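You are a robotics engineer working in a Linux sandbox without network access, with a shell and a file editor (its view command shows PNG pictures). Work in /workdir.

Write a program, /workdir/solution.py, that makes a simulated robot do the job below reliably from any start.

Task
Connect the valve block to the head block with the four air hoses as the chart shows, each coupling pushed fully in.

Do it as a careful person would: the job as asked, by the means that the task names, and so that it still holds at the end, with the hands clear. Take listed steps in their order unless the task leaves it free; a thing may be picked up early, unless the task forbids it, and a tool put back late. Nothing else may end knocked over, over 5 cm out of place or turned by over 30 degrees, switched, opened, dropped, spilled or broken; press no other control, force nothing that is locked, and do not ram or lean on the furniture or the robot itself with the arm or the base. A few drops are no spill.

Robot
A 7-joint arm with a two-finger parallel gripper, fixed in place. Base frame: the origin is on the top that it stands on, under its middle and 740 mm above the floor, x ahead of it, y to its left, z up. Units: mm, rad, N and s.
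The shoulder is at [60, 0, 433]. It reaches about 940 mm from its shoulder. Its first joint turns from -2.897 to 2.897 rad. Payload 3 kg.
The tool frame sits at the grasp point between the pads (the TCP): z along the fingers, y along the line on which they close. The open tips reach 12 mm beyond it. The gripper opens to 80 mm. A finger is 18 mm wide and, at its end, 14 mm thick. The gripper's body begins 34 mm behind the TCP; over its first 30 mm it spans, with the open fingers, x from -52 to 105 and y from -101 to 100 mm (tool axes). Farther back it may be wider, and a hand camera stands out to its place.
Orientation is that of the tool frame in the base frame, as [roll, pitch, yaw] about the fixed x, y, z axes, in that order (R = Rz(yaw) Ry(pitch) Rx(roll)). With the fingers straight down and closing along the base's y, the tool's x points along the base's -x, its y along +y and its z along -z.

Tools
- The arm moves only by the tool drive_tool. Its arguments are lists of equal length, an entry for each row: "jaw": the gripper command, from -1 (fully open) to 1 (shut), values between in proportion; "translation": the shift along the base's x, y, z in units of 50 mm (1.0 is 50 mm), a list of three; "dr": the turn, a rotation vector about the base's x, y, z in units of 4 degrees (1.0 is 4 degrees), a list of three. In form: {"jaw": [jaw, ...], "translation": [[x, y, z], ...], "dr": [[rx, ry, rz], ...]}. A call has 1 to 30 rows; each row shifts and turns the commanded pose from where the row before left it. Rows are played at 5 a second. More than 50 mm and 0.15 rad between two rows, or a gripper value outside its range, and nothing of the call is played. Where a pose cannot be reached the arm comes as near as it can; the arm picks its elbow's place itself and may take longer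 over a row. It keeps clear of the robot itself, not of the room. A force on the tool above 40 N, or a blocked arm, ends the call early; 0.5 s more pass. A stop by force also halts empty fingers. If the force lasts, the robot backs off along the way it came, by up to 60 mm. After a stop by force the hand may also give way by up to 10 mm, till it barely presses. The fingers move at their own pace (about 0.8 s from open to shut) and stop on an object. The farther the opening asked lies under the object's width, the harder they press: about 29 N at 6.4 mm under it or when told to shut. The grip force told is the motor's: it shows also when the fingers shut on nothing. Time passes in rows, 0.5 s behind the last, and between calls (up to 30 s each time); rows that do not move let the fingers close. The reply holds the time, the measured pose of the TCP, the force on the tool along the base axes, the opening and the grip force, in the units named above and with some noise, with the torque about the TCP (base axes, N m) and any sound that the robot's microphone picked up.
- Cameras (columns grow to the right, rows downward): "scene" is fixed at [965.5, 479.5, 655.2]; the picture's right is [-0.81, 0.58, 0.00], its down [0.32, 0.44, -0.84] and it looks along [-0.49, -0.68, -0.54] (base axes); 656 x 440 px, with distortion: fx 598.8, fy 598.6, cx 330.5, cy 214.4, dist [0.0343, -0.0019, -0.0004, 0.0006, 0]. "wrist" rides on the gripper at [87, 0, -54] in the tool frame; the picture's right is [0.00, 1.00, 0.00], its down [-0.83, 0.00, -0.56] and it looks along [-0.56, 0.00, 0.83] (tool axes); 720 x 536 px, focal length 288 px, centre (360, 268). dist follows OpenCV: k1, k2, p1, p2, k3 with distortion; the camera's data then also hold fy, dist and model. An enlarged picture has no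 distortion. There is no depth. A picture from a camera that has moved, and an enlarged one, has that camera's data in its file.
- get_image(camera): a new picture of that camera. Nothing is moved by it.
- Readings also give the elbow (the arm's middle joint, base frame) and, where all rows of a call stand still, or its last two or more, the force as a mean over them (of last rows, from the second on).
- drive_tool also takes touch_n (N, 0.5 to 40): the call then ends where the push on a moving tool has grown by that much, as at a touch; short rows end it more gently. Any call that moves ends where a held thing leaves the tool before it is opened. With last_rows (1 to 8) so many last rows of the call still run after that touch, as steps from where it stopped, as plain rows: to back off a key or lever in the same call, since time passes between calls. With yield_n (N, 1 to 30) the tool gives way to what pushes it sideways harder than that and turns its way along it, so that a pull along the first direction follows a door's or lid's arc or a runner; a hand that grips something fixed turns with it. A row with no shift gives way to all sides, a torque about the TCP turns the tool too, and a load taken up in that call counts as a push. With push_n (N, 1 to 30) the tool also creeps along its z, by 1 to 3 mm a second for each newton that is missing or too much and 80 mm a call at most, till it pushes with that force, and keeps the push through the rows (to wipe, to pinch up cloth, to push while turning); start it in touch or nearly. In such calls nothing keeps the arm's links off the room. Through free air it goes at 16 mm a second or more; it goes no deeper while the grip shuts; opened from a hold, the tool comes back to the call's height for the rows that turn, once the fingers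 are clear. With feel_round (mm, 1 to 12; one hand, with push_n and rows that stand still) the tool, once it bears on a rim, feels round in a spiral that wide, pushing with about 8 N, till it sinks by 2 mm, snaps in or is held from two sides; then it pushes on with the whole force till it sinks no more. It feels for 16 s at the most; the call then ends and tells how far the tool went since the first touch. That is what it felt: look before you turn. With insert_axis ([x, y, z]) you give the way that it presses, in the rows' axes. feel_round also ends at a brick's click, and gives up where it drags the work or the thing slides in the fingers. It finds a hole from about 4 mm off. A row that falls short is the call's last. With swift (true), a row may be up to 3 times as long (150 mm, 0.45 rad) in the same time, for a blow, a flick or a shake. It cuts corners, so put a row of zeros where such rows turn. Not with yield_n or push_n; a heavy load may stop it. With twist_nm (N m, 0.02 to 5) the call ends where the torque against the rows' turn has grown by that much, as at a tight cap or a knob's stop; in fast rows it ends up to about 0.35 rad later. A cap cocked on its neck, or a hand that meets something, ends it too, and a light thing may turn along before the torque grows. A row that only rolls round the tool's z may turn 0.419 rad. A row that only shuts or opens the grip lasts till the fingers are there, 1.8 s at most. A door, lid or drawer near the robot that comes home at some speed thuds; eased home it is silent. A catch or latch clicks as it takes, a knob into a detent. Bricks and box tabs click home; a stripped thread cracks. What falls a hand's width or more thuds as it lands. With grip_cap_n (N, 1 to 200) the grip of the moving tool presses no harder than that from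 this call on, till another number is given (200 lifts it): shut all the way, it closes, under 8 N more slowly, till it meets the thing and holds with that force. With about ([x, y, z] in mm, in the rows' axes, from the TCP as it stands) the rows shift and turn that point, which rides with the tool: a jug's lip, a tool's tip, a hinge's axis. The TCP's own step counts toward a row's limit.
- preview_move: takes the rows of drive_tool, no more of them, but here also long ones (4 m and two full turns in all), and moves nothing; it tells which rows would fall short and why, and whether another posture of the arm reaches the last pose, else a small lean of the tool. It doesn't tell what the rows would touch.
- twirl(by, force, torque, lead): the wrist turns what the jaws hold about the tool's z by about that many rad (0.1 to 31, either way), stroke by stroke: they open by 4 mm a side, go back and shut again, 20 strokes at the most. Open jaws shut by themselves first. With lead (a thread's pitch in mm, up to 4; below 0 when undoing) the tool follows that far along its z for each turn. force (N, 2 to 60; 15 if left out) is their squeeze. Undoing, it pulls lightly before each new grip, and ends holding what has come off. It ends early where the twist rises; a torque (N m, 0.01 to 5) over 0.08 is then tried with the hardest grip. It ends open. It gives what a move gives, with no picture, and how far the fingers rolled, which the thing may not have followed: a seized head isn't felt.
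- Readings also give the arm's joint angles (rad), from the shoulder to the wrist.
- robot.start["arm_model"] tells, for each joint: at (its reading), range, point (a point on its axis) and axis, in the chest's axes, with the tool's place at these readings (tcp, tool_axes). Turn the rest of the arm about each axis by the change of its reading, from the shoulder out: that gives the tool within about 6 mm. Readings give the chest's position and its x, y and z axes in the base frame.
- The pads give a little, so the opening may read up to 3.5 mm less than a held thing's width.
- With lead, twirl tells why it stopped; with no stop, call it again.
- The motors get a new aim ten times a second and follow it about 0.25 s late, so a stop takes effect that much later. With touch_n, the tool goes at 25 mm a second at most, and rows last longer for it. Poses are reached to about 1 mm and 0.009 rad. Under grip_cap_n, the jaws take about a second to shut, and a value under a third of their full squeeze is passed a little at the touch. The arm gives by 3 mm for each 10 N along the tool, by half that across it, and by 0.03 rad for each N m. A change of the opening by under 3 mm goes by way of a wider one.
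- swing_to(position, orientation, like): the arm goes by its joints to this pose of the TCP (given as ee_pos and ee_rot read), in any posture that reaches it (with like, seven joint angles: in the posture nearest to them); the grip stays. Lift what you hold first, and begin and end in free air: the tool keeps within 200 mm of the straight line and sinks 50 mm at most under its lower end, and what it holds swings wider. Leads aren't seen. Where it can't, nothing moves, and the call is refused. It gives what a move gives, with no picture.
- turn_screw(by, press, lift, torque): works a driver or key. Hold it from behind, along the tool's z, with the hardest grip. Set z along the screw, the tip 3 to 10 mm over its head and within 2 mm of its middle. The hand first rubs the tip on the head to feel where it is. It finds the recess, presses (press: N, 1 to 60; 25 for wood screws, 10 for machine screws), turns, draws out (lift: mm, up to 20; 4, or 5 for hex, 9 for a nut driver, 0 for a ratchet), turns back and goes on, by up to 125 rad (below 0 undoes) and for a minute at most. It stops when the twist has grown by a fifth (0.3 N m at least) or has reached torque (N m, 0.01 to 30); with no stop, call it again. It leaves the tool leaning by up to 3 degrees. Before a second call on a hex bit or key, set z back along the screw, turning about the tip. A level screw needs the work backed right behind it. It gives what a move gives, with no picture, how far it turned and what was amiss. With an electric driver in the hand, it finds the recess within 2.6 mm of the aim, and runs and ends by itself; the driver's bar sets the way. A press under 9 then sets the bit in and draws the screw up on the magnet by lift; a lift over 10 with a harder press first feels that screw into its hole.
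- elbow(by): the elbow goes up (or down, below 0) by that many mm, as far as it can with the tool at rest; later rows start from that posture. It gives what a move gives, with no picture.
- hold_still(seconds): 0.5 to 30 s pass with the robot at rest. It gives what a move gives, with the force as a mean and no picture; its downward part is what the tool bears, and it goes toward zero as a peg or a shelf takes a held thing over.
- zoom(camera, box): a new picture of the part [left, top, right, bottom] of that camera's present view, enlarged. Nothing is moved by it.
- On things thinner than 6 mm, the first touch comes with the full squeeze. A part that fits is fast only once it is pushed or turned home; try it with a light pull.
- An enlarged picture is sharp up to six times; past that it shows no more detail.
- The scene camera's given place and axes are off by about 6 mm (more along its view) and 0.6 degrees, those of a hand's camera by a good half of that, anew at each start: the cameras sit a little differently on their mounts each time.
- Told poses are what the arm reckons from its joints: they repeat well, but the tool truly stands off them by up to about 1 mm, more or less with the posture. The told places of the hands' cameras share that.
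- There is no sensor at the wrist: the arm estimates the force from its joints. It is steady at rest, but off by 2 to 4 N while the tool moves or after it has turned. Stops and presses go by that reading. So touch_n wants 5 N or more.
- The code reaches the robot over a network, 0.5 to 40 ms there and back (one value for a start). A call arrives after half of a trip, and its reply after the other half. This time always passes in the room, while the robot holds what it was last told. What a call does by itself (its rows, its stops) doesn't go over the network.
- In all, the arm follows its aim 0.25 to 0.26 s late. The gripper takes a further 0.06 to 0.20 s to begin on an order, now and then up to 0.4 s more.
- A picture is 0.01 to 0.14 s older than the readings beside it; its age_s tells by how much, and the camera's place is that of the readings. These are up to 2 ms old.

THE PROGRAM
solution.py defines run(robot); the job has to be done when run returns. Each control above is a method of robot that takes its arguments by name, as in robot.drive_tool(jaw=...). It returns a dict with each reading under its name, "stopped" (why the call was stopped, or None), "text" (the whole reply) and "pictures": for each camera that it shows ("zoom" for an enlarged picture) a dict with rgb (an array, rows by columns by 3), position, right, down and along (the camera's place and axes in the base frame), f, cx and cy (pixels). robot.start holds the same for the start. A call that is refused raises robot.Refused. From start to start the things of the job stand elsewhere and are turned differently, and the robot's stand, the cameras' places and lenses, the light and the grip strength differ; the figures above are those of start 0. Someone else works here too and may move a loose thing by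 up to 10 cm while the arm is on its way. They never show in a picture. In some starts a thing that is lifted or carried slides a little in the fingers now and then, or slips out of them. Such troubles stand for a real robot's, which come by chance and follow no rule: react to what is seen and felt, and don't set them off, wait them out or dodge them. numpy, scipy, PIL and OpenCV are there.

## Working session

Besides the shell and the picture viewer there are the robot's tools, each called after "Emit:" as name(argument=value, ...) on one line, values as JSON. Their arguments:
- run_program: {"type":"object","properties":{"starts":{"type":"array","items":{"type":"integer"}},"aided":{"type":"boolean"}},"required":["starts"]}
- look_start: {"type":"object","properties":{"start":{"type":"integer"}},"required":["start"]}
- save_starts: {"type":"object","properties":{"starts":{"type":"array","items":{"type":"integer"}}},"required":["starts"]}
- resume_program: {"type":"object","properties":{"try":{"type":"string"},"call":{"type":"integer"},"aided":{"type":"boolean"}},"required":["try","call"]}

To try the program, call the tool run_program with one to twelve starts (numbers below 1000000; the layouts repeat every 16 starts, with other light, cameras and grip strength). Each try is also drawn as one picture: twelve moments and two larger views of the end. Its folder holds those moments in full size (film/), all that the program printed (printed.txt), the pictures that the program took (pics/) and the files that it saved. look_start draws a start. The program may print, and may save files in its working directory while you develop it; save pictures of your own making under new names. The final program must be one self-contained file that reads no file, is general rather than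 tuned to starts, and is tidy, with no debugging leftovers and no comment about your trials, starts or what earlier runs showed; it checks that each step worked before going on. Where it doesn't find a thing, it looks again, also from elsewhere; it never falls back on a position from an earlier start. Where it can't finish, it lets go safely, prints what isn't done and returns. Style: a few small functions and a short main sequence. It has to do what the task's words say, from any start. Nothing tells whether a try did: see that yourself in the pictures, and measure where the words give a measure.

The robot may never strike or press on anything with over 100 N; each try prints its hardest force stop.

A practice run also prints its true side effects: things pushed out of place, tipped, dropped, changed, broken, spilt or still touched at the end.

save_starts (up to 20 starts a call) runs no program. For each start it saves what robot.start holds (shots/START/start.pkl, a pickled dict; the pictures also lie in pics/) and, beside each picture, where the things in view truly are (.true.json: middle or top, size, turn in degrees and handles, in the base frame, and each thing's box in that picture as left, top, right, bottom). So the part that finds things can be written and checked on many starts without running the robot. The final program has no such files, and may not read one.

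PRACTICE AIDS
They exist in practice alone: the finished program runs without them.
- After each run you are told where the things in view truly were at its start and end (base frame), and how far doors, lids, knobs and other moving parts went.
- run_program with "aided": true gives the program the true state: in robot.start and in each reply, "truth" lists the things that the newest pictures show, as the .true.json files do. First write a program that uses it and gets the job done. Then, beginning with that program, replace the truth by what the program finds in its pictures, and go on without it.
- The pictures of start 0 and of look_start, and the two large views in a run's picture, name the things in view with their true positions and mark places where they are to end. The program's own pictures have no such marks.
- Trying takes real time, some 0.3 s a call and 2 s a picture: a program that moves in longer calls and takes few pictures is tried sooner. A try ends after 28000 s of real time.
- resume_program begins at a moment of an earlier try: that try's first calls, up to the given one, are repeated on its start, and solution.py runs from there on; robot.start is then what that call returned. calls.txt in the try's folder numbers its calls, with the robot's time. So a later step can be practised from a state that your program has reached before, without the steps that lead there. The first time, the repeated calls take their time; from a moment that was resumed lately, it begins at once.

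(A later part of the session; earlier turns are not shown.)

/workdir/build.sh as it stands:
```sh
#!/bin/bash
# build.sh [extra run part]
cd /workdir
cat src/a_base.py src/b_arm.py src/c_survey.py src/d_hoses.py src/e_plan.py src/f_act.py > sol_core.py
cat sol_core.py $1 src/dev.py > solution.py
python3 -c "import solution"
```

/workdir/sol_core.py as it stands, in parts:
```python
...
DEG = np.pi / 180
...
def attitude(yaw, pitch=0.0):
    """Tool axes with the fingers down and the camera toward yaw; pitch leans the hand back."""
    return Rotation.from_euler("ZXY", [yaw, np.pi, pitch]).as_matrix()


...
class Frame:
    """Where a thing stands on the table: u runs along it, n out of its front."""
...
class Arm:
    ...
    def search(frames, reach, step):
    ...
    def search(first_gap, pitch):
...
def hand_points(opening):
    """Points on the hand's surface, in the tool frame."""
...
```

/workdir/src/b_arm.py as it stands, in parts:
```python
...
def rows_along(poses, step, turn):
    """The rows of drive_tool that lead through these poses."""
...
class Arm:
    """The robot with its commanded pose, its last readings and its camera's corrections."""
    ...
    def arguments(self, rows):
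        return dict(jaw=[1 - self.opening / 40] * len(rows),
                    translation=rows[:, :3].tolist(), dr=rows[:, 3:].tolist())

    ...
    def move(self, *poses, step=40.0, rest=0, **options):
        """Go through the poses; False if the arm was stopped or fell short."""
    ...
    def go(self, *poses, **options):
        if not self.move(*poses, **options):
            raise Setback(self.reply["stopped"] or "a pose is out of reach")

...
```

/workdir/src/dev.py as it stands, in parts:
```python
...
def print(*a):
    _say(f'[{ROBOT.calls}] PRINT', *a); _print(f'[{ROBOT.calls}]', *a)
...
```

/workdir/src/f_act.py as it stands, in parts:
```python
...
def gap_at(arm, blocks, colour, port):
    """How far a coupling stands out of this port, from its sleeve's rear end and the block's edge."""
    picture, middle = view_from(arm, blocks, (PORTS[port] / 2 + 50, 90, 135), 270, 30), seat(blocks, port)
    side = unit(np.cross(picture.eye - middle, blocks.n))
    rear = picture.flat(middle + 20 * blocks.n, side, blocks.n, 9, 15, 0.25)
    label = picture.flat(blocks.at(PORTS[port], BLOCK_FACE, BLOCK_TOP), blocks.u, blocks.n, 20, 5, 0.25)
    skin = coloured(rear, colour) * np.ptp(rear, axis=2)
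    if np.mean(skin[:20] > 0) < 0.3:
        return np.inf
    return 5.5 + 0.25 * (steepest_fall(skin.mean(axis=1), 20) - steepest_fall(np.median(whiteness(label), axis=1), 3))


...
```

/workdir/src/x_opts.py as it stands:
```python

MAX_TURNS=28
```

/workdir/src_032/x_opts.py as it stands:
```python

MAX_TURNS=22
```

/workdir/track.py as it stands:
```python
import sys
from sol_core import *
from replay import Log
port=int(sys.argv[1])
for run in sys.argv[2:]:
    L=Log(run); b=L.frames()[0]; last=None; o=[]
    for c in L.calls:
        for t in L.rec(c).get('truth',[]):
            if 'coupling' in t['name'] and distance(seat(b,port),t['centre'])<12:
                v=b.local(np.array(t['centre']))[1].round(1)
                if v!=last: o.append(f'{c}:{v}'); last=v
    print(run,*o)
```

Emit:
run_program(starts=[93,109,125,141,96,99], aided=true)

```text
start 93: the program ran to its end; ended at 649 s after 454 calls; force stops 0; side effects: none; picture: runs/037_start93/film.png
truly, at the start (base frame, mm): red hose middle [490.0, -168.0, 4.0]; red coupling middle [758.0, -160.0, 8.0], turned 94.0 degrees; red coupling middle [223.0, -146.0, 8.0], turned 80.0 degrees; blue hose middle [355.0, -258.0, 4.0]; blue coupling middle [589.0, -265.0, 8.0], turned 88.0 degrees; blue coupling middle [121.0, -249.0, 8.0], turned 88.0 degrees; yellow hose middle [495.0, -18.0, 4.0]; yellow coupling middle [743.0, -30.0, 8.0], turned 87.0 degrees; yellow coupling middle [246.0, -6.0, 8.0], turned 87.0 degrees; green hose middle [304.0, -197.0, 4.0]; green coupling middle [517.0, -218.0, 8.0], turned 84.0 degrees; green coupling middle [91.0, -173.0, 8.0], turned 85.0 degrees; hose chart middle [423.0, -418.0, 133.0], turned -179.0 degrees; pack of hose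 clips middle [-15.0, -500.0, 20.0], turned 174.0 degrees
truly, at the end (base frame, mm): red hose middle [404.0, 62.0, 13.0]; red coupling middle [572.0, -53.0, 26.0], turned 1.0 degrees; red coupling middle [236.0, -53.0, 26.0], turned 179.0 degrees; blue hose middle [426.0, 65.0, 18.0]; blue coupling middle [524.0, -53.0, 26.0], turned 0.0 degrees; blue coupling middle [332.0, -53.0, 26.0], turned -180.0 degrees; yellow hose middle [334.0, 59.0, 13.0]; yellow coupling middle [476.0, -53.0, 26.0], turned 0.0 degrees; yellow coupling middle [188.0, -53.0, 26.0], turned 179.0 degrees; green hose middle [359.0, 58.0, 18.0]; green coupling middle [428.0, -53.0, 26.0], turned 0.0 degrees; green coupling middle [284.0, -53.0, 26.0], turned -180.0 degrees; hose chart middle [423.0, -418.0, 133.0], turned -179.0 degrees
[454] All four hoses are connected.

start 109: the program ran to its end; ended at 825 s after 580 calls; force stops 0; side effects: none; picture: runs/037_start109/film.png
truly, at the start (base frame, mm): red hose middle [490.0, -168.0, 4.0]; red coupling middle [758.0, -160.0, 8.0], turned 94.0 degrees; red coupling middle [223.0, -146.0, 8.0], turned 80.0 degrees; blue hose middle [355.0, -258.0, 4.0]; blue coupling middle [589.0, -265.0, 8.0], turned 88.0 degrees; blue coupling middle [121.0, -249.0, 8.0], turned 88.0 degrees; yellow hose middle [495.0, -18.0, 4.0]; yellow coupling middle [743.0, -30.0, 8.0], turned 87.0 degrees; yellow coupling middle [246.0, -6.0, 8.0], turned 87.0 degrees; green hose middle [304.0, -197.0, 4.0]; green coupling middle [517.0, -218.0, 8.0], turned 84.0 degrees; green coupling middle [91.0, -173.0, 8.0], turned 85.0 degrees; hose chart middle [423.0, -418.0, 133.0], turned -179.0 degrees
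truly, at the end (base frame, mm): red hose middle [405.0, 62.0, 13.0]; red coupling middle [572.0, -53.0, 26.0], turned 1.0 degrees; red coupling middle [236.0, -53.0, 26.0], turned 180.0 degrees; blue hose middle [426.0, 65.0, 18.0]; blue coupling middle [524.0, -53.0, 26.0], turned 0.0 degrees; blue coupling middle [332.0, -53.0, 26.0], turned -180.0 degrees; yellow hose middle [334.0, 57.0, 13.0]; yellow coupling middle [476.0, -53.0, 26.0], turned 0.0 degrees; yellow coupling middle [188.0, -53.0, 26.0], turned 179.0 degrees; green hose middle [358.0, 58.0, 18.0]; green coupling middle [428.0, -53.0, 26.0], turned 0.0 degrees; green coupling middle [284.0, -53.0, 26.0], turned -180.0 degrees; hose chart middle [423.0, -418.0, 133.0], turned -179.0 degrees
[111] Trying again: the fingers did not get hold
[132] Trying again: the hand met something on its way down
[580] All four hoses are connected.

start 125: the program ran to its end; ended at 705 s after 498 calls; force stops 0; side effects: none; picture: runs/037_start125/film.png
truly, at the start (base frame, mm): red hose middle [490.0, -168.0, 4.0]; red coupling middle [758.0, -160.0, 8.0], turned 94.0 degrees; red coupling middle [223.0, -146.0, 8.0], turned 80.0 degrees; blue hose middle [355.0, -258.0, 4.0]; blue coupling middle [589.0, -265.0, 8.0], turned 88.0 degrees; yellow hose middle [495.0, -18.0, 4.0]; yellow coupling middle [743.0, -30.0, 8.0], turned 87.0 degrees; yellow coupling middle [246.0, -6.0, 8.0], turned 87.0 degrees; green hose middle [304.0, -197.0, 4.0]; green coupling middle [517.0, -218.0, 8.0], turned 84.0 degrees
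truly, at the end (base frame, mm): red hose middle [404.0, 62.0, 13.0]; red coupling middle [572.0, -53.0, 26.0], turned 0.0 degrees; red coupling middle [236.0, -53.0, 26.0], turned 180.0 degrees; blue hose middle [426.0, 65.0, 19.0]; blue coupling middle [524.0, -53.0, 26.0], turned 0.0 degrees; blue coupling middle [332.0, -53.0, 26.0], turned -180.0 degrees; yellow hose middle [333.0, 59.0, 14.0]; yellow coupling middle [476.0, -53.0, 26.0], turned 1.0 degrees; green hose middle [358.0, 58.0, 19.0]; green coupling middle [428.0, -53.0, 26.0], turned 0.0 degrees; green coupling middle [284.0, -53.0, 26.0], turned -180.0 degrees; hose chart middle [423.0, -418.0, 133.0], turned -179.0 degrees
[255] Trying again: stopped in row 1: the held thing left the tool; the commanded pose is now the measured one
[498] All four hoses are connected.

start 141: the program ran to its end; ended at 878 s after 659 calls; force stops 0; side effects: none; picture: runs/037_start141/film.png
truly, at the start (base frame, mm): red hose middle [490.0, -168.0, 4.0]; red coupling middle [758.0, -160.0, 8.0], turned 94.0 degrees; red coupling middle [223.0, -146.0, 8.0], turned 80.0 degrees; blue hose middle [355.0, -258.0, 4.0]; blue coupling middle [589.0, -265.0, 8.0], turned 88.0 degrees; blue coupling middle [121.0, -249.0, 8.0], turned 88.0 degrees; yellow hose middle [495.0, -18.0, 4.0]; yellow coupling middle [743.0, -30.0, 8.0], turned 87.0 degrees; yellow coupling middle [246.0, -6.0, 8.0], turned 87.0 degrees; green hose middle [304.0, -197.0, 4.0]; green coupling middle [517.0, -218.0, 8.0], turned 84.0 degrees; green coupling middle [91.0, -173.0, 8.0], turned 85.0 degrees
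truly, at the end (base frame, mm): red hose middle [405.0, 63.0, 13.0]; red coupling middle [571.0, -53.0, 26.0], turned 1.0 degrees; red coupling middle [236.0, -53.0, 26.0], turned 179.0 degrees; blue hose middle [426.0, 65.0, 18.0]; blue coupling middle [524.0, -53.0, 26.0], turned 0.0 degrees; blue coupling middle [332.0, -53.0, 26.0], turned -180.0 degrees; yellow hose middle [334.0, 58.0, 13.0]; yellow coupling middle [476.0, -53.0, 26.0], turned 0.0 degrees; yellow coupling middle [188.0, -53.0, 26.0], turned 179.0 degrees; green hose middle [358.0, 58.0, 18.0]; green coupling middle [428.0, -53.0, 26.0], turned 0.0 degrees; green coupling middle [284.0, -53.0, 26.0], turned -180.0 degrees; hose chart middle [423.0, -418.0, 133.0], turned -179.0 degrees
[138] Trying again: the yellow coupling did not enter its port
[160] Trying again: the hand met something on its way down
[659] All four hoses are connected.

start 96: the program ran to its end; ended at 661 s after 429 calls; force stops 0; side effects: none; picture: runs/037_start96/film.png
truly, at the start (base frame, mm): red hose middle [468.0, -189.0, 4.0]; red coupling middle [736.0, -179.0, 8.0], turned 92.0 degrees; blue hose middle [540.0, -284.0, 4.0]; blue coupling middle [774.0, -296.0, 8.0], turned 87.0 degrees; blue coupling middle [307.0, -269.0, 8.0], turned 87.0 degrees; yellow hose middle [435.0, -147.0, 4.0]; yellow coupling middle [684.0, -139.0, 8.0], turned 92.0 degrees; green hose middle [418.0, -231.0, 4.0]; green coupling middle [632.0, -229.0, 8.0], turned 90.0 degrees
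truly, at the end (base frame, mm): red hose middle [459.0, 61.0, 12.0]; red coupling middle [622.0, -53.0, 26.0], turned 0.0 degrees; red coupling middle [286.0, -53.0, 26.0], turned 180.0 degrees; blue hose middle [474.0, 65.0, 18.0]; blue coupling middle [574.0, -53.0, 26.0], turned 0.0 degrees; blue coupling middle [382.0, -53.0, 26.0], turned -180.0 degrees; yellow hose middle [389.0, 58.0, 10.0]; yellow coupling middle [526.0, -53.0, 26.0], turned 0.0 degrees; yellow coupling middle [238.0, -53.0, 26.0], turned 180.0 degrees; green hose middle [406.0, 58.0, 16.0]; green coupling middle [478.0, -53.0, 26.0], turned 0.0 degrees; green coupling middle [334.0, -53.0, 26.0], turned -180.0 degrees; hose chart middle [377.0, -429.0, 133.0], turned -174.0 degrees
[98] Trying again: the fingers did not get hold
[429] All four hoses are connected.

start 99: the program ran to its end; ended at 640 s after 428 calls; force stops 0; side effects: none; picture: runs/037_start99/film.png
truly, at the start (base frame, mm): red hose middle [439.0, 426.0, 4.0]; red coupling middle [590.0, 647.0, 8.0], turned 150.0 degrees; red coupling middle [257.0, 230.0, 8.0], turned 132.0 degrees; blue hose middle [471.0, 328.0, 4.0]; blue coupling middle [619.0, 509.0, 8.0], turned 140.0 degrees; blue coupling middle [321.0, 149.0, 8.0], turned 140.0 degrees; yellow hose middle [328.0, 360.0, 4.0]; yellow coupling middle [525.0, 506.0, 8.0], turned 119.0 degrees; yellow coupling middle [175.0, 167.0, 8.0], turned 153.0 degrees; green hose middle [379.0, 273.0, 4.0]; green coupling middle [525.0, 429.0, 8.0], turned 136.0 degrees; green coupling middle [230.0, 120.0, 8.0], turned 136.0 degrees; hose chart middle [589.0, 230.0, 133.0], turned -134.0 degrees
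truly, at the end (base frame, mm): red hose middle [211.0, 509.0, 12.0]; red coupling middle [406.0, 544.0, 26.0], turned 46.0 degrees; red coupling middle [169.0, 306.0, 26.0], turned -135.0 degrees; blue hose middle [219.0, 523.0, 19.0]; blue coupling middle [373.0, 510.0, 26.0], turned 45.0 degrees; blue coupling middle [237.0, 374.0, 26.0], turned -135.0 degrees; yellow hose middle [155.0, 451.0, 14.0]; yellow coupling middle [339.0, 476.0, 26.0], turned -135.0 degrees; yellow coupling middle [135.0, 272.0, 26.0], turned 44.0 degrees; green hose middle [175.0, 469.0, 17.0]; green coupling middle [305.0, 442.0, 26.0], turned 45.0 degrees; green coupling middle [203.0, 340.0, 26.0], turned -134.0 degrees; hose chart middle [589.0, 230.0, 133.0], turned -134.0 degrees
[428] All four hoses are connected.
```

```bash
cd /workdir && sed -i 's/return 5.5 + 0.25/return 5 + 0.25/' src/f_act.py && ./build.sh src/x_opts.py; python3 track.py 7 037_start93 037_start109 037_start125 037_start141;  python3 push.py 037_start93 037_start109 037_start125 037_start141| grep p7; for r in 037_start109 037_start141; do echo $r; ./dv.sh $r 38 300 110 | grep -v REACH| grep -v over: | grep -v least | sed '/yellow 2/,$d'; done; grep gap_at runs/037_start{93,125}/dev.txt | grep y7
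```

```text
037_start93 101:32.6
037_start109 104:38.7 117:39.7 221:32.7
037_start125 104:34.4 121:32.4
037_start141 291:36.0 309:33.0
start93 92 p7 snap T | 0.0 F1 | -0.5 F0 | -0.5 F4  => 32.6
start109 92 p7 ---- T | 0.0 F1 | 2.4 F0 | 3.3 F0 | 3.3 F1 | -7.3 F17 | -7.7 F11  => 38.7
start109 212 p7 snap T | 0.0 F6 | -0.5 F2 | -0.5 F4  => 32.7
start125 94 p7 ---- T | 0.0 F2 | 0.2 F-6 | -3.8 F20 | -3.9 F2  => 34.4
start125 112 p7 ---- T | 0.0 F1 | -0.1 F1 | 0.0 F6  => 32.4
start141 95 p7 ---- T | 0.0 F-0 | 25.1 F-1
start141 113 p7 ---- T | 0.0 F2 | 23.9 F-2
start141 131 p7 ---- T | 0.0 F5 | 24.1 F2 | 24.7 F2
start141 245 p7 ---- T | 0.0 F3 | 23.6 F-1
start141 263 p7 ---- T | 0.0 F3 | 23.6 F0  => 36.0
start141 281 p7 ---- T | 0.0 F-16 | 0.3 F-11 | -1.2 F27 | -1.7 F-2  => 36.0
start141 300 p7 snap T | 0.0 F1 | -0.1 F0 | -0.1 F7  => 33.0
037_start109
[50] grasp: yellow 7 [11.1 10.7] 7.0 open 34
[56] close: -133,80,9 h177 p0 err [-0.1 0. 1. ] -0 tilt 90
[57] grasp: yellow 7 [11.1 10.7] 6.9 open 34
[76] hold: [13.7 10.5] 7.3 truth [14.5 -0.3 12. ] tilt 83
 [92] stopped in row 12: touch
[104] gap_at: y7 7.75 FAILED
[111] PRINT Trying again: the fingers did not get hold
[126] gap_at: y7 8.5 FAILED
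[132] PRINT Trying again: the hand met something on its way down
[145] grasp: yellow 7 none
[147] clearing_move: [-176. 127. 15.] lift 65 to [46. 122. 15.]
[170] grasp: yellow 7 [11.8 10.8] 7.0 open 27
[174] close: -34,119,9 h192 p0 err [-0.3 -0.5 1.2] -0 tilt 90
[175] grasp: yellow 7 [11.8 10.8] 7.0 open 27
[196] hold: [11.5 12.2] 7.5 truth [13.6 0.6 12.7] tilt 85
 [212] heard: snap; stopped in row 18: touch
 [213] stopped in row 5: touch
[221] gap_at: y7 1.5 FAILED
037_start141
[50] grasp: yellow 7 [11.8 9.9] 2.8 open 34
[55] close: -133,81,9 h177 p-0 err [-0.3 0.6 0.6] 0 tilt 90
[56] grasp: yellow 7 [11.1 10.7] 7.0 open 34
[79] hold: [12.8 11.1] 7.6 truth [15.5 -0.3 11.4] tilt 84
 [95] stopped in row 7: touch
[95] push_home: FAILED
[97] hold: [11.8 10.7] 8.7 truth [13.8 -0.2 11.1] tilt 84
 [113] stopped in row 7: touch
[113] push_home: FAILED
[115] hold: [11.3 10.9] 9.0 truth [13.4 -0.4 11. ] tilt 84
 [131] stopped in row 6: touch
[131] push_home: FAILED
[138] PRINT Trying again: the yellow coupling did not enter its port
[153] grasp: yellow 7 none
[154] clearing_move: [-87. 80. 13.] lift 50 to [30. 90. 13.]
[160] PRINT Trying again: the hand met something on its way down
[176] grasp: yellow 7 [11.8 9.9] 2.8 open 34
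[181] close: -136,85,9 h176 p0 err [-0.6 0.7 1. ] -0 tilt 90
[181] grasp: yellow 7 none
[182] clearing_move: [-79. 80. 13.] lift 50 to [38. 89. 13.]
[205] grasp: yellow 7 [11.8 10.8] 7.0 open 27
[209] close: -17,73,8 h207 p-0 err [-0.4 1.5 0.4] 0 tilt 90
[210] grasp: yellow 7 [11.7 10.9] 7.2 open 27
[229] hold: [10.8 10.7] 7.2 truth [13.4 -0.1 10.6] tilt 85
 [245] stopped in row 6: touch
[245] push_home: FAILED
[247] hold: [11.1 10.2] 7.3 truth [13.2 -0.4 10.7] tilt 85
 [263] stopped in row 6: touch
[263] push_home: FAILED
[265] hold: [10.9 10.6] 7.5 truth [13.6 0.3 10.3] tilt 84
 [281] stopped in row 13: touch
[291] gap_at: y7 4.25 FAILED
 [300] heard: snap; stopped in row 8: touch
runs/037_start93/dev.txt:[101] gap_at: y7 1.5 FAILED
runs/037_start125/dev.txt:[104] gap_at: y7 2.75 FAILED
runs/037_start125/dev.txt:[121] gap_at: y7 1.0
```

```bash
cd /workdir && grep -n snap runs/037_start125/dev.txt | head -2; cat > src/x_probe.py <<'EOF'

def run(robot):
    import re
    arm = Arm(robot)
    b = Frame(380, -86, 0)
    def pose(x, y, z, lean, pitch=0):
        return np.array([x, y, z], float), Rotation.from_rotvec([0, lean * DEG, 0]).as_matrix() @ attitude(-90 * DEG, pitch * DEG)
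    arm.opening = 15
    arm.go(pose(400, 50, 200, 0)); arm.go(pose(330, 50, 90, 41))
    for lean in (41, 45, 50):
        arm.go(pose(330, 50, 40 + 2.6 * (lean - 41), lean), step=15, rest=2)
        arm.move(pose(330, 50, 15, lean), step=0.7, touch_n=6)
        p = arm.pose(); pts = p[0] + hand_points(15) @ p[1].T
        print('lean', lean, 'touch', p[0], arm.reply['stopped'] is not None, 'model', pts[:, 2].min().round(1))
        arm.go(pose(330, 50, 90, lean))
    arm.go(pose(250, -30, 90, 42))
    for pitch in (0, -7, 7):
        for lean in (41, 43, 45):
            o = []
            for y in (-22, -32, -40):
                for z in (34, 42):
                    t = robot.preview_move(**arm.arguments(rows_along([arm.aim, pose(215, y, z, lean, pitch), pose(180, y, z, lean, pitch)], 150, 0.6)))['text']
                    m = re.search(r'short by (\S+) mm', t); o.append(180 + float(m[1]) if m else 180)
            print(pitch, lean, o)
EOF
./build.sh src/x_probe.py
```

```text
17:   [96 drive_tool] heard: snap
27:   [153 drive_tool] heard: snap
```

Emit:
resume_program(try="037_start141", call=1)

```text
start 141: the program ran to its end; ended at 25 s after 66 calls; force stops 1, the hardest at 40 N; side effects: none; picture: runs/038_start141/film.png
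truly, at the start (base frame, mm): red hose middle [490.0, -168.0, 4.0]; red coupling middle [758.0, -160.0, 8.0], turned 94.0 degrees; red coupling middle [223.0, -146.0, 8.0], turned 80.0 degrees; blue hose middle [355.0, -258.0, 4.0]; blue coupling middle [589.0, -265.0, 8.0], turned 88.0 degrees; blue coupling middle [121.0, -249.0, 8.0], turned 88.0 degrees; yellow hose middle [495.0, -18.0, 4.0]; yellow coupling middle [743.0, -30.0, 8.0], turned 87.0 degrees; yellow coupling middle [246.0, -6.0, 8.0], turned 87.0 degrees; green hose middle [304.0, -197.0, 4.0]; green coupling middle [517.0, -218.0, 8.0], turned 84.0 degrees; green coupling middle [91.0, -173.0, 8.0], turned 85.0 degrees
truly, at the end (base frame, mm): red hose middle [490.0, -168.0, 4.0]; red coupling middle [758.0, -160.0, 8.0], turned 94.0 degrees; red coupling middle [223.0, -146.0, 8.0], turned 80.0 degrees; blue hose middle [355.0, -258.0, 4.0]; blue coupling middle [589.0, -265.0, 8.0], turned 88.0 degrees; yellow hose middle [495.0, -18.0, 4.0]; yellow coupling middle [743.0, -30.0, 8.0], turned 87.0 degrees; yellow coupling middle [246.0, -6.0, 8.0], turned 87.0 degrees; green hose middle [304.0, -197.0, 4.0]; green coupling middle [517.0, -218.0, 8.0], turned 84.0 degrees; hose chart middle [423.0, -418.0, 133.0], turned -179.0 degrees
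[4] lean 41 touch [330.9  50.7  34.8] True model 0.5
[7] lean 45 touch [330.2  50.1  41.8] True model 0.7
[10] lean 50 touch [330.   49.8  49.4] True model 1.0
[18] 0 41 [200.0, 203.0, 199.0, 202.0, 196.0, 199.0]
[24] 0 43 [198.0, 200.0, 196.0, 198.0, 193.0, 196.0]
[30] 0 45 [195.0, 198.0, 193.0, 195.0, 190.0, 193.0]
[36] -7 41 [199.0, 202.0, 196.0, 199.0, 193.0, 196.0]
[42] -7 43 [196.0, 199.0, 193.0, 196.0, 190.0, 193.0]
[48] -7 45 [193.0, 196.0, 190.0, 193.0, 187.0, 189.0]
[54] 7 41 [202.0, 205.0, 200.0, 203.0, 198.0, 202.0]
[60] 7 43 [199.0, 202.0, 198.0, 200.0, 196.0, 199.0]
[66] 7 45 [196.0, 199.0, 195.0, 198.0, 193.0, 195.0]
```

```bash
cd /workdir && ls && wc -l src/*.py && cat build.sh && cat src/a_base.py src/b_arm.py
```

```text
build.sh
calls.py
dv.sh
ed.py
fin.py
fitset.pkl
flips.py
flipset.pkl
geo.py
holds.py
ins.py
kin.py
lib0.py
lib1.py
mkres.py
mkset.py
mont.py
pics
push.py
raw.py
rep.sh
replay.py
runs
scn.py
seq.sh
shots
slips.py
snaps.py
sol_core.py
solution.py
src
src_012
src_032
start0
t_alt.py
t_blank.py
t_blocks.py
t_blocks2.py
t_cal.py
t_cal2.py
t_crop.py
t_fit.py
t_fit2.py
t_fit3.py
t_flip.py
t_flip2.py
t_flip3.py
t_gap.py
t_gap2.py
t_hand.py
t_hold2.py
t_hoses.py
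t_mask.py
t_over.py
t_plan.py
t_plan2.py
t_plan3.py
t_seat.py
t_surv.py
t_why.py
t_zoom.py
tail.py
top.py
track.py
v
  146 src/a_base.py
  136 src/b_arm.py
  167 src/c_survey.py
  137 src/d_hoses.py
   70 src/dev.py
  260 src/e_plan.py
  260 src/f_act.py
    2 src/x_opts.py
   24 src/x_probe.py
    8 src/x_state.py
    6 src/x_surveyonly.py
 1216 total
#!/bin/bash
# build.sh [extra run part]
cd /workdir
cat src/a_base.py src/b_arm.py src/c_survey.py src/d_hoses.py src/e_plan.py src/f_act.py > sol_core.py
cat sol_core.py $1 src/dev.py > solution.py
python3 -c "import solution"
"""Connect the valve block to the head block with four air hoses, as the chart shows.

The hand camera finds the blocks and the chart, reads the chart and locates the
couplings. Each coupling is picked up by its sleeve, measured in the fingers, pushed
into its port and tried with a light pull. Lengths are in mm, in the base frame.
"""
from collections import Counter, namedtuple
from contextlib import suppress
from functools import lru_cache
from itertools import chain, product

import cv2
import numpy as np
from scipy.optimize import least_squares, linear_sum_assignment
from scipy.sparse.csgraph import dijkstra, minimum_spanning_tree
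from scipy.spatial import cKDTree
from scipy.spatial.transform import Rotation

DEG = np.pi / 180
UP = np.array([0.0, 0.0, 1.0])
SHOULDER = np.array([60.0, 0.0, 0.0])

BLOCK_TOP, BLOCK_FACE, PORT_HEIGHT = 46.0, 22.0, 26.0
PORTS = (192.0, 144.0, 96.0, 48.0, -48.0, -96.0, -144.0, -192.0)   # along the row of blocks
CHART_SLOPE, CHART_ROWS = 62 * DEG, (201.5, 149.0, 96.5, 44.0)
CHART_NAMES = ((-163.5, 24.5), (133.0, 54.0))                       # middle, half width
SLEEVE_RADIUS, SLEEVE_HALF, STEM, HOSE_RADIUS = 8.0, 13.0, 14.0, 3.0
RIMS = ((-25, 4, -90, -5), (-15, 6, -90, -45), (-13, 8, -45, 0),    # place along a coupling, radius,
        (13, 8, 0, 90), (27, 3, 0, 90))                             # slopes of the faces that meet there
FLANKS = [(along, 8 if along < 13 else 3) for along in range(-12, 27, 3)]
MARKS = ([(along, aside, 1) for along in (-10, 0, 10) for aside in (-5, 5)]     # places that show the colour
         + [(along, 0, 2) for along in (-30, -35, -40)]
         + [(-20, 0, -3), (20, 0, -3), (26, 0, -2), (0, -13, -1), (0, 13, -1)])  # places that do not
CATCH = 6.0                                                         # the last stretch of the stem's way in takes force
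CARRY_HEIGHT, STAND_OFF = 90.0, 38.0
MAX_TURNS = 40                                                      # rounds of looking and acting
HUES = {"red": (0, 11, 0.5), "yellow": (50, 12, 0.62),              # hue, tolerance, saturation
        "green": (135, 40, 0.33), "blue": (218, 16, 0.45)}


class Setback(Exception):
    """A step did not work out."""


# ---------------------------------------------------------------- geometry

def unit(v):
    return v / (np.linalg.norm(v, axis=-1, keepdims=True) + 1e-15)


def distance(points, point):
    return np.linalg.norm(points - point, axis=-1)


def heading(angle):
    return np.array([np.cos(angle), np.sin(angle), 0.0])


def bearing(v):
    return np.arctan2(v[1], v[0])


def attitude(yaw, pitch=0.0):
    """Tool axes with the fingers down and the camera toward yaw; pitch leans the hand back."""
    return Rotation.from_euler("ZXY", [yaw, np.pi, pitch]).as_matrix()


def turned(axes, angle):
    return Rotation.from_rotvec(angle * UP).as_matrix() @ axes


def angle_between(a, b):
    return (bearing(b) - bearing(a) + np.pi) % (2 * np.pi) - np.pi


def raster(half_width, half_height, step):
    return np.meshgrid(*[np.arange(-round(h / step), round(h / step) + 1) * step
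                         for h in (half_width, half_height)])


class Frame:
    """Where a thing stands on the table: u runs along it, n out of its front."""

    def __init__(self, x, y, angle):
        self.origin, self.angle = np.array([x, y, 0.0]), angle
        self.u, self.n = heading(angle), heading(angle + 90 * DEG)

    def at(self, u, n, z):
        return self.origin + u * self.u + n * self.n + z * UP

    def local(self, points):
        return (points - self.origin) @ np.array([self.u, self.n, UP]).T


def port_place(blocks, port):
    return blocks.at(PORTS[port], BLOCK_FACE, PORT_HEIGHT)


def seat(blocks, port):
    """Where the middle of a sleeve is when its coupling is fully in the port."""
    return port_place(blocks, port) + SLEEVE_HALF * blocks.n


def chart_face(chart, right, up):
    """A point on the chart's leaning face, and the face's right and down directions."""
    rise = np.sin(CHART_SLOPE) * UP - np.cos(CHART_SLOPE) * chart.n
    return chart.origin - right * chart.u + up * rise, -chart.u, -rise


class Picture:
    """A picture of the hand camera, corrected for the camera's mount and colour cast."""

    def __init__(self, shot, mount, gains):
        told = np.array([shot["right"], shot["down"], shot["along"]]).T
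        self.shot, self.f, self.centre = shot, shot["f"], np.array([shot["cx"], shot["cy"]])
        self.eye = shot["position"] + told @ mount[:3]
        self.axes = told @ Rotation.from_rotvec(mount[3:]).as_matrix()
        self.gains = gains

    def project(self, points):
        seen = (points - self.eye) @ self.axes
        return self.centre + self.f * seen[..., :2] / np.maximum(seen[..., 2:], 1.0)

    def rays(self, pixels):
        return unit(((pixels - self.centre) / self.f) @ self.axes[:, :2].T + self.axes[:, 2])

    def pixel_size(self, point):
        return (point - self.eye) @ self.axes[:, 2] / self.f

    def flat(self, middle, right, down, half_width, half_height, step):
        """The head-on view of a rectangle in space."""
        x, y = raster(half_width, half_height, step)
        where = self.project(middle + x[..., None] * right + y[..., None] * down)
        view = cv2.remap(self.shot["rgb"], np.float32(where), None, cv2.INTER_LINEAR)
        return np.float32(view * self.gains)

    def mask(self, colour):
        return coloured(cv2.GaussianBlur(np.float32(self.shot["rgb"] * self.gains), (0, 0), 0.6), colour)


def coloured(rgb, colour):
    hue, tolerance, saturation = HUES[colour]
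    h, s, v = cv2.split(cv2.cvtColor(rgb, cv2.COLOR_RGB2HSV))
    return np.uint8((abs((h - hue + 180) % 360 - 180) < tolerance) & (s > saturation) & (s * v > 14))


# ---------------------------------------------------------------- the arm

def unwound(position, axes):
    """A pose as position, lean and yaw, with the yaw inside the range of the wrist."""
    lean = Rotation.align_vectors(axes[:, 2], -UP)[0]
    lowest = bearing(position - SHOULDER) + 55 * DEG
    yaw = lowest + (bearing(lean.inv().apply(axes[:, 0])) - lowest) % (2 * np.pi)
    return np.r_[position, lean.as_rotvec(), yaw]


def turns_of(way):
    return Rotation.from_rotvec(way[:, 3:6]) * Rotation.from_rotvec(way[:, 6:] * UP)


def between(start, end, share):
    """The pose at this share of the way."""
    way = (1 - share) * unwound(*start) + share * unwound(*end)
    return way[:3], turns_of(way[None])[0].as_matrix() @ attitude(0)


def backed(pose, by):
    """The pose drawn back along the fingers."""
    return pose[0] - by * pose[1][:, 2], pose[1]


def shifted(pose, by):
    return pose[0] + by, pose[1]


def cramp(pose):
    """How much nearer to the robot the wrist is than the arm likes."""
    return max(0, 280 - np.hypot(*(backed(pose, 250)[0] - SHOULDER)[:2]))


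def outward(pose):
    """The pose, moved away from the robot as far as the hand and the wrist need at any height."""
    radial = unit((pose[0] - SHOULDER) * [1, 1, 0])
    nearest = min((point - SHOULDER) @ radial for point in (pose[0], backed(pose, 220)[0]))
    return shifted(pose, max(0, 305 - nearest) * radial)


def rows_along(poses, step, turn):
    """The rows of drive_tool that lead through these poses."""
    rows = []
    for start, end in zip(poses, poses[1:]):
        a, b = unwound(*start), unwound(*end)
        count = int(max(np.linalg.norm((b - a)[:3]) / step, np.linalg.norm((b - a)[3:]) / turn)) + 1
        way = np.linspace(a, b, count + 1)
        turns = turns_of(way)
        rows += list(np.c_[np.diff(way[:, :3], axis=0) / 50,
                           (turns[1:] * turns[:-1].inv()).as_rotvec() / (4 * DEG)])
    return np.array(rows)


class Arm:
    """The robot with its commanded pose, its last readings and its camera's corrections."""

    def __init__(self, robot):
        self.robot, self.reply, self.opening = robot, robot.start, 80.0
        self.aim = self.pose()
        self.mount, self.gains = np.zeros(6), np.ones(3)
        self.home, self.heard_snap = self.aim, False

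    def pose(self):
        return np.array(self.reply["ee_pos"]), Rotation.from_euler("xyz", self.reply["ee_rot"]).as_matrix()

    def force(self):
        return np.array(self.reply.get("mean force", self.reply["force"]))

    def arguments(self, rows):
        return dict(jaw=[1 - self.opening / 40] * len(rows),
                    translation=rows[:, :3].tolist(), dr=rows[:, 3:].tolist())

    def reaches(self, *poses):
        rows = rows_along([self.aim, *poses], 150, 0.6)
        return "fall short" not in self.robot.preview_move(**self.arguments(rows[:30]))["text"]

    def move(self, *poses, step=40.0, rest=0, **options):
        """Go through the poses; False if the arm was stopped or fell short."""
        rows = np.vstack([rows_along([self.aim, *poses], step, 0.13), np.zeros((rest, 6))])
        for first in range(0, len(rows), 30):
            self.reply = self.robot.drive_tool(**self.arguments(rows[first:first + 30]), **options)
            self.heard_snap |= "snap" in self.reply["text"]
            if self.reply["stopped"] or "out of reach" in self.reply["text"]:
                self.aim = self.pose()
                return False
        self.aim = poses[-1]
        return True

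    def settle(self, pose, step):
        """Go to a pose in free air and take out what the arm misses it by, as far as it can."""
        for _ in range(3):
            self.move(pose, step=step, rest=1)
            self.aim = self.pose()
            miss = distance(self.aim[0], pose[0])
            if self.reply["stopped"] or miss > 8:
                raise Setback(self.reply["stopped"] or "a pose is out of reach")
            if miss < 0.7:
                break

    def go(self, *poses, **options):
        if not self.move(*poses, **options):
            raise Setback(self.reply["stopped"] or "a pose is out of reach")

    def shift(self, by, **options):
        return self.move(shifted(self.aim, by), **options)

    def grip(self, opening):
        self.opening = opening
        self.move(self.aim)
        return self.reply["grip_width"]

    def untwist(self, pose):
        """If the shoulder or the wrist has rolled over, swing to this pose in the plain posture."""
        joints, outward_angle = self.reply["joint angles"], bearing(pose[0] - SHOULDER)
        if abs(joints[2]) > 0.4 or abs(joints[4]) > 1.6:
            plain = [outward_angle, 0.3, 0, 2.1, 0, 1, np.pi + outward_angle - unwound(*pose)[6]]
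            with suppress(self.robot.Refused):
                self.reply = self.robot.swing_to(position=pose[0].tolist(), like=list(map(float, plain)),
                                                 orientation=Rotation.from_matrix(pose[1]).as_euler("xyz").tolist())
                self.aim = self.pose()

    def picture(self):
        return Picture(self.robot.get_image(camera="wrist")["pictures"]["wrist"], self.mount, self.gains)

    def close_up(self, point):
        """An enlarged picture of the hand camera round a point."""
        position, axes = self.pose()
        at_home = self.home[0] + self.home[1] @ axes.T @ (point - position)
        first = Picture(self.robot.start["pictures"]["wrist"], self.mount, self.gains)
        half = np.array([108, 80])
        middle = np.clip(first.project(at_home), half, 2 * first.centre - half)
        box = np.r_[middle - half, middle + half].astype(int).tolist()
        return Picture(self.robot.zoom(camera="wrist", box=box)["pictures"]["zoom"], self.mount, self.gains)
```

```bash
cd /workdir && cat src/f_act.py
```

```text
# ---------------------------------------------------------------- the steps of the job

def look_over(arm, scene, turn):
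    """See the scene anew from four places high above the table; they differ from turn to turn."""
    views = [(place + 25 * heading(2.4 * turn), 270, pitch) for place, pitch in
             (((170, 100, 330), 25), ((-50, 80, 330), 25), ((40, -20, 330), 25), ((130, -20, 330), 48))]
    first, raised = station(scene.blocks, *views[0]), outward(shifted(arm.aim, 40 * UP))
    arm.move(raised, gateway(scene, shifted(raised, max(0, 170 - raised[0][2]) * UP), first))
    arm.untwist(first)
    scene.update([view_from(arm, scene.blocks, *view) for view in views])
    arm.untwist(arm.aim)
    arm.go(station(scene.blocks, (130, 0, 170), 270, 0))


def hover_over(arm, scene, grasp):
    arm.opening = grasp.opening
    hover = backed(grasp.pose, 55)
    if distance(arm.aim[0], hover[0]) > 30 or np.trace(arm.aim[1].T @ hover[1]) < 2.8:
        arm.go(*route(arm, scene, outward(backed(grasp.pose, 110))))
    arm.settle(hover, 25)


def take(arm, scene, grasp):
    """Go down on a piece, or along the hose to it, and shut the fingers on it."""
    hover_over(arm, scene, grasp.landing or grasp)
    for stage in filter(None, (grasp.landing, grasp)):
        arm.opening = stage.opening
        if not arm.move(stage.pose, step=6, touch_n=12) and distance(arm.aim[0], stage.pose[0]) > 3:
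            scene.missed.append(stage.pose[0])
            raise Setback("the hand met something on its way down")
    width = 2 * grasp.held.radius
    if not width - 4 < arm.grip(0 if grasp.held.radius > HOSE_RADIUS else 2) < width + 1.5:
        scene.missed.append(grasp.pose[0])
        raise Setback("the fingers did not get hold")


def look_closely(arm, colour, sleeve):
    """The coupling's exact place, from a close-up with the hand over it."""
    tilts = across(sleeve.axis) * [[0.08], [0.12]]
    seen = fit_sleeve(arm.close_up(sleeve.middle), colour, sleeve, 2.5 * np.eye(3), tilts)
    if not seen:
        raise Setback(f"the {colour} coupling is not where it was")
    return seen


def measure_hold(arm, colour, held):
    """Where the coupling sits in the fingers."""
    pose = arm.pose()
    guess = in_room(held, pose)
    shifts, side = (pose[1] * [3, 0.8, 2]).T, pose[1][:, 1]
    tilts = np.array([0.06 * side, 0.15 * np.cross(guess.axis, side)])
    seen = fit_sleeve(arm.close_up(guess.middle + 8 * guess.axis), colour, guess, shifts, tilts)
    if not seen or arm.reply["grip_width"] < 12:
        raise Setback(f"the {colour} coupling has slipped")
    (middle, axis, radius), skew = in_tool(seen, pose), seen.axis @ side
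    aside = np.array([0, skew - np.clip(skew, -0.05, 0.05), 0])
    overhang = abs(middle[0] - np.clip([middle[0] - SLEEVE_HALF, middle[0] + SLEEVE_HALF], -9, 9).mean())
    return Piece(middle + overhang * aside, unit(axis + aside), radius)


def holds_fast(arm, unloaded, out):
    """Whether the held coupling stays put under a light pull."""
    home = arm.pose()
    for pull in (2, 4, 6):
        arm.move(shifted(home, pull * out), step=4, rest=3)
        if (unloaded - arm.force()) @ out > 5:
            break
    return (arm.pose()[0] - home[0]) @ out < 3.5


def push_home(arm, mouth, seated):
    """Push the held coupling into the port and release it; False, with the hold kept, if it did not go in."""
    unloaded, out = arm.force(), unit(mouth[0] - seated[0])
    off_line = np.cross(out, np.cross(arm.aim[0] - seated[0], out))
    blocked = not arm.move(shifted(seated, off_line / 4 - 9 * out), step=1.5, rest=2, touch_n=25)
    reached = arm.pose()
    if (reached[0] - seated[0]) @ out > CATCH + 2 or not (arm.heard_snap or holds_fast(arm, unloaded, out) or blocked):
        return False
    if arm.reply["grip_width"] > 12:
        arm.move(shifted(reached, -8 * out), step=1.5, rest=2, touch_n=20 if arm.heard_snap else 30)
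    arm.move(shifted(arm.pose(), -out), step=4)
    arm.grip(27)
    arm.shift(3 * out)
    return True


def plug_in(arm, scene, colour, held, port):
    """Bring the held coupling before the port, measure how it is held and push it in."""
    lean = least_lean(arm, scene, port, held)
    over, near, mouth, seated = way_in(scene.blocks, port, held, lean)
    for anchor in scene.anchors(colour):
        arm.go(*route(arm, scene, hoisted(scene.blocks, anchor, port, over[1])), step=25, touch_n=15)
    arm.go(*route(arm, scene, over), step=25)
    arm.go(near, step=6, rest=1, touch_n=16)
    for _ in range(3):
        held = measure_hold(arm, colour, held)
        lean = lean and least_lean(arm, scene, port, held)
        _, near, mouth, seated = way_in(scene.blocks, port, held, lean)
        if not scene.is_clear(shifted(seated, CATCH * scene.blocks.n)):
            break
        beside = shifted(mouth, 20 * np.sin(lean) * scene.blocks.u)
        arm.go(beside, step=8)
        arm.settle(mouth, 5)
        if push_home(arm, mouth, seated):
            return
        arm.go(beside, near, step=6, rest=1, touch_n=16)
    raise Setback(f"the {colour} coupling did not enter its port")


def rise(arm, blocks):
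    """Draw the hand back to the carrying height, but not toward the blocks' face."""
    back = -arm.aim[1][:, 2]
    back = back - min(0, back @ blocks.n) * blocks.n
    return arm.shift(max(0, CARRY_HEIGHT - arm.aim[0][2]) / back[2] * back, touch_n=15)


def put_back(arm, scene, colour, grasp, port):
    """Carry a coupling back. A loose hose is lifted clear and laid out anew, or it would swing off the table."""
    position, axes = grasp.pose
    if arm.reply["grip_width"] < 3 or not rise(arm, scene.blocks):
        return
    if scene.anchors(colour):
        arm.go(*route(arm, scene, backed(grasp.pose, 60)), step=25)
    else:
        way = unit(position - scene.blocks.at(-PORTS[port], 0, position[2]))
        axes = turned(axes, angle_between(axes @ grasp.held.axis, way))
        high, low = outward((position - 330 * way + 480 * UP, axes)), backed((position, axes), 60)
        arm.go(*route(arm, scene, high), step=25, rest=5)
        arm.go(gateway(scene, low, high), low, step=20)
    arm.move((position + 4 * UP, axes), step=6, touch_n=8)


def let_go(arm, blocks):
    arm.grip(27)
    if rise(arm, blocks):
        arm.grip(80)


def lay_down(arm, blocks, height=BLOCK_TOP):
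    """Lower what the fingers hold to this height or till it is borne, and let it go."""
    if arm.opening < 10 and arm.reply["grip_width"] > 3:
        arm.shift(min(0, height - arm.aim[0][2]) * UP, step=6, touch_n=8)
    let_go(arm, blocks)


def bring_into_open(arm, scene, colour, end, port):
    grasp, lift, target, height = clearing_move(arm, scene, colour, end, port)
    take(arm, scene, grasp)
    arm.move(backed(grasp.pose, lift), backed(target, lift), step=10, touch_n=12)
    lay_down(arm, scene.blocks, height)


def steepest_fall(profile, span):
    """Where a profile falls most within this span, counted from its middle."""
    falls = np.convolve(profile, np.repeat([-1, 1], span), "valid")
    return falls.argmax() - (len(falls) - 1) / 2


def gap_at(arm, blocks, colour, port):
    """How far a coupling stands out of this port, from its sleeve's rear end and the block's edge."""
    picture, middle = view_from(arm, blocks, (PORTS[port] / 2 + 50, 90, 135), 270, 30), seat(blocks, port)
    side = unit(np.cross(picture.eye - middle, blocks.n))
    rear = picture.flat(middle + 20 * blocks.n, side, blocks.n, 9, 15, 0.25)
    label = picture.flat(blocks.at(PORTS[port], BLOCK_FACE, BLOCK_TOP), blocks.u, blocks.n, 20, 5, 0.25)
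    skin = coloured(rear, colour) * np.ptp(rear, axis=2)
    if np.mean(skin[:20] > 0) < 0.3:
        return np.inf
    return 5 + 0.25 * (steepest_fall(skin.mean(axis=1), 20) - steepest_fall(np.median(whiteness(label), axis=1), 3))


def press_in(arm, scene, port, lean, gap):
    """Take a new grip on a coupling that stands out of its port by this gap, and push it on."""
    *_, mouth, seated = way_in(scene.blocks, port, REAR_HOLD, lean)
    standing = shifted(seated, gap * unit(mouth[0] - seated[0]))
    landing = Grasp(shifted(standing, 5 * np.sin(lean) * scene.blocks.u), 27, REAR_HOLD)
    take(arm, scene, landing._replace(pose=standing, landing=landing))
    arm.aim = arm.pose()
    push_home(arm, mouth, seated)
    let_go(arm, scene.blocks)


def make_fast(arm, scene, colour, port, lean):
    """See that the coupling in this port is fully in, and press it in if it is not."""
    for tolerance in (1.4, 1.8, 2.2):
        gap = gap_at(arm, scene.blocks, colour, port)
        if gap < tolerance + arm.heard_snap:
            scene.plugged[port] = colour
            return
        if gap > STEM:
            break
        press_in(arm, scene, port, lean, gap)
    raise Setback(f"the {colour} coupling is not fully in its port")


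def connect(arm, scene, colour, ports, leans, tries):
    """Plug a loose coupling of this hose into one of the ports, or first move it to where the hand can take it."""
    hose, blocks, arm.heard_snap = scene.hoses[colour], scene.blocks, False
    if not len(hose.line):
        raise Setback(f"the {colour} hose is not in sight")
    if not hose.sleeves:
        start = next((anchor.middle for anchor in scene.anchors(colour)), SHOULDER)
        return bring_into_open(arm, scene, colour, far_end(hose.line, start), ports[0])
    sleeves = sorted(hose.sleeves, key=lambda sleeve: (sleeve.middle[2] < BLOCK_TOP, sleeve.middle @ blocks.u))
    sleeve = sleeves[tries // 4 % len(sleeves)]
    port = max(ports, key=lambda port: PORTS[port] * blocks.local(sleeve.middle + 200 * sleeve.axis)[0])
    if distance(sleeve.middle, seat(blocks, port) + 3 * blocks.n) > 10:
        grasp = grasp_for_port(arm, scene, colour, sleeve, port, leans[port])
        if grasp:
            hover_over(arm, scene, grasp)
            sleeve = look_closely(arm, colour, sleeve)
            grasp = grasp_for_port(arm, scene, colour, sleeve, port, leans[port])
        if not grasp:
            return bring_into_open(arm, scene, colour, sleeve.middle, port)
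        take(arm, scene, grasp)
        try:
            arm.go(backed(grasp.pose, 55), step=15)
            plug_in(arm, scene, colour, grasp.held, port)
        except Setback:
            put_back(arm, scene, colour, grasp, port)
            raise
        let_go(arm, blocks)
    return make_fast(arm, scene, colour, port, leans[port])


def next_hose(scene, todo, leans, tries):
    """Finish a begun hose; else take the uppermost, foremost one that leaves the hand room at the other ports."""
    def urgency(colour):
        line = scene.blocks.local(scene.hoses[colour].line)
        later = [way_in(scene.blocks, ports[-1], REAR_HOLD, leans[ports[-1]])[-1] for ports in todo.values() if ports != todo[colour]]
        return (-(tries[colour] // 8), len(todo[colour]) == 1,
                all(scene.is_clear(pose, more_ports=todo[colour]) == scene.is_clear(pose) for pose in later),
                not any(scene.covers(other, colour) for other in todo),
                max(leans[todo[colour][-1]], 15 * DEG), line[:, 1].sum() / (len(line) + 1))

    return max(todo, key=urgency)


def run(robot):
    arm = Arm(robot)
    try:
        blocks = measure_blocks(arm, find_blocks(arm))
        chart, plan = study_chart(arm, blocks)
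    except (Setback, robot.Refused) as setback:
        print("No hose is connected:", setback)
        return
    scene, todo, tries = Scene(blocks, chart), plan, Counter()
    leans = [least_lean(arm, scene, port, REAR_HOLD) for port in range(len(PORTS))]
    for turn in range(MAX_TURNS + 1):
        try:
            look_over(arm, scene, turn)
            todo = {colour: free for colour, ports in plan.items() if (free := [p for p in ports if p not in scene.plugged])}
            if not todo or turn == MAX_TURNS:
                break
            colour = next_hose(scene, todo, leans, tries)
            tries[colour] += 1
            connect(arm, scene, colour, todo[colour], leans, tries[colour] - 1)
        except (Setback, robot.Refused) as setback:
            print("Trying again:", setback)
            lay_down(arm, blocks)
    print(f"Not connected: {', '.join(todo)}." if todo else "All four hoses are connected.")
```

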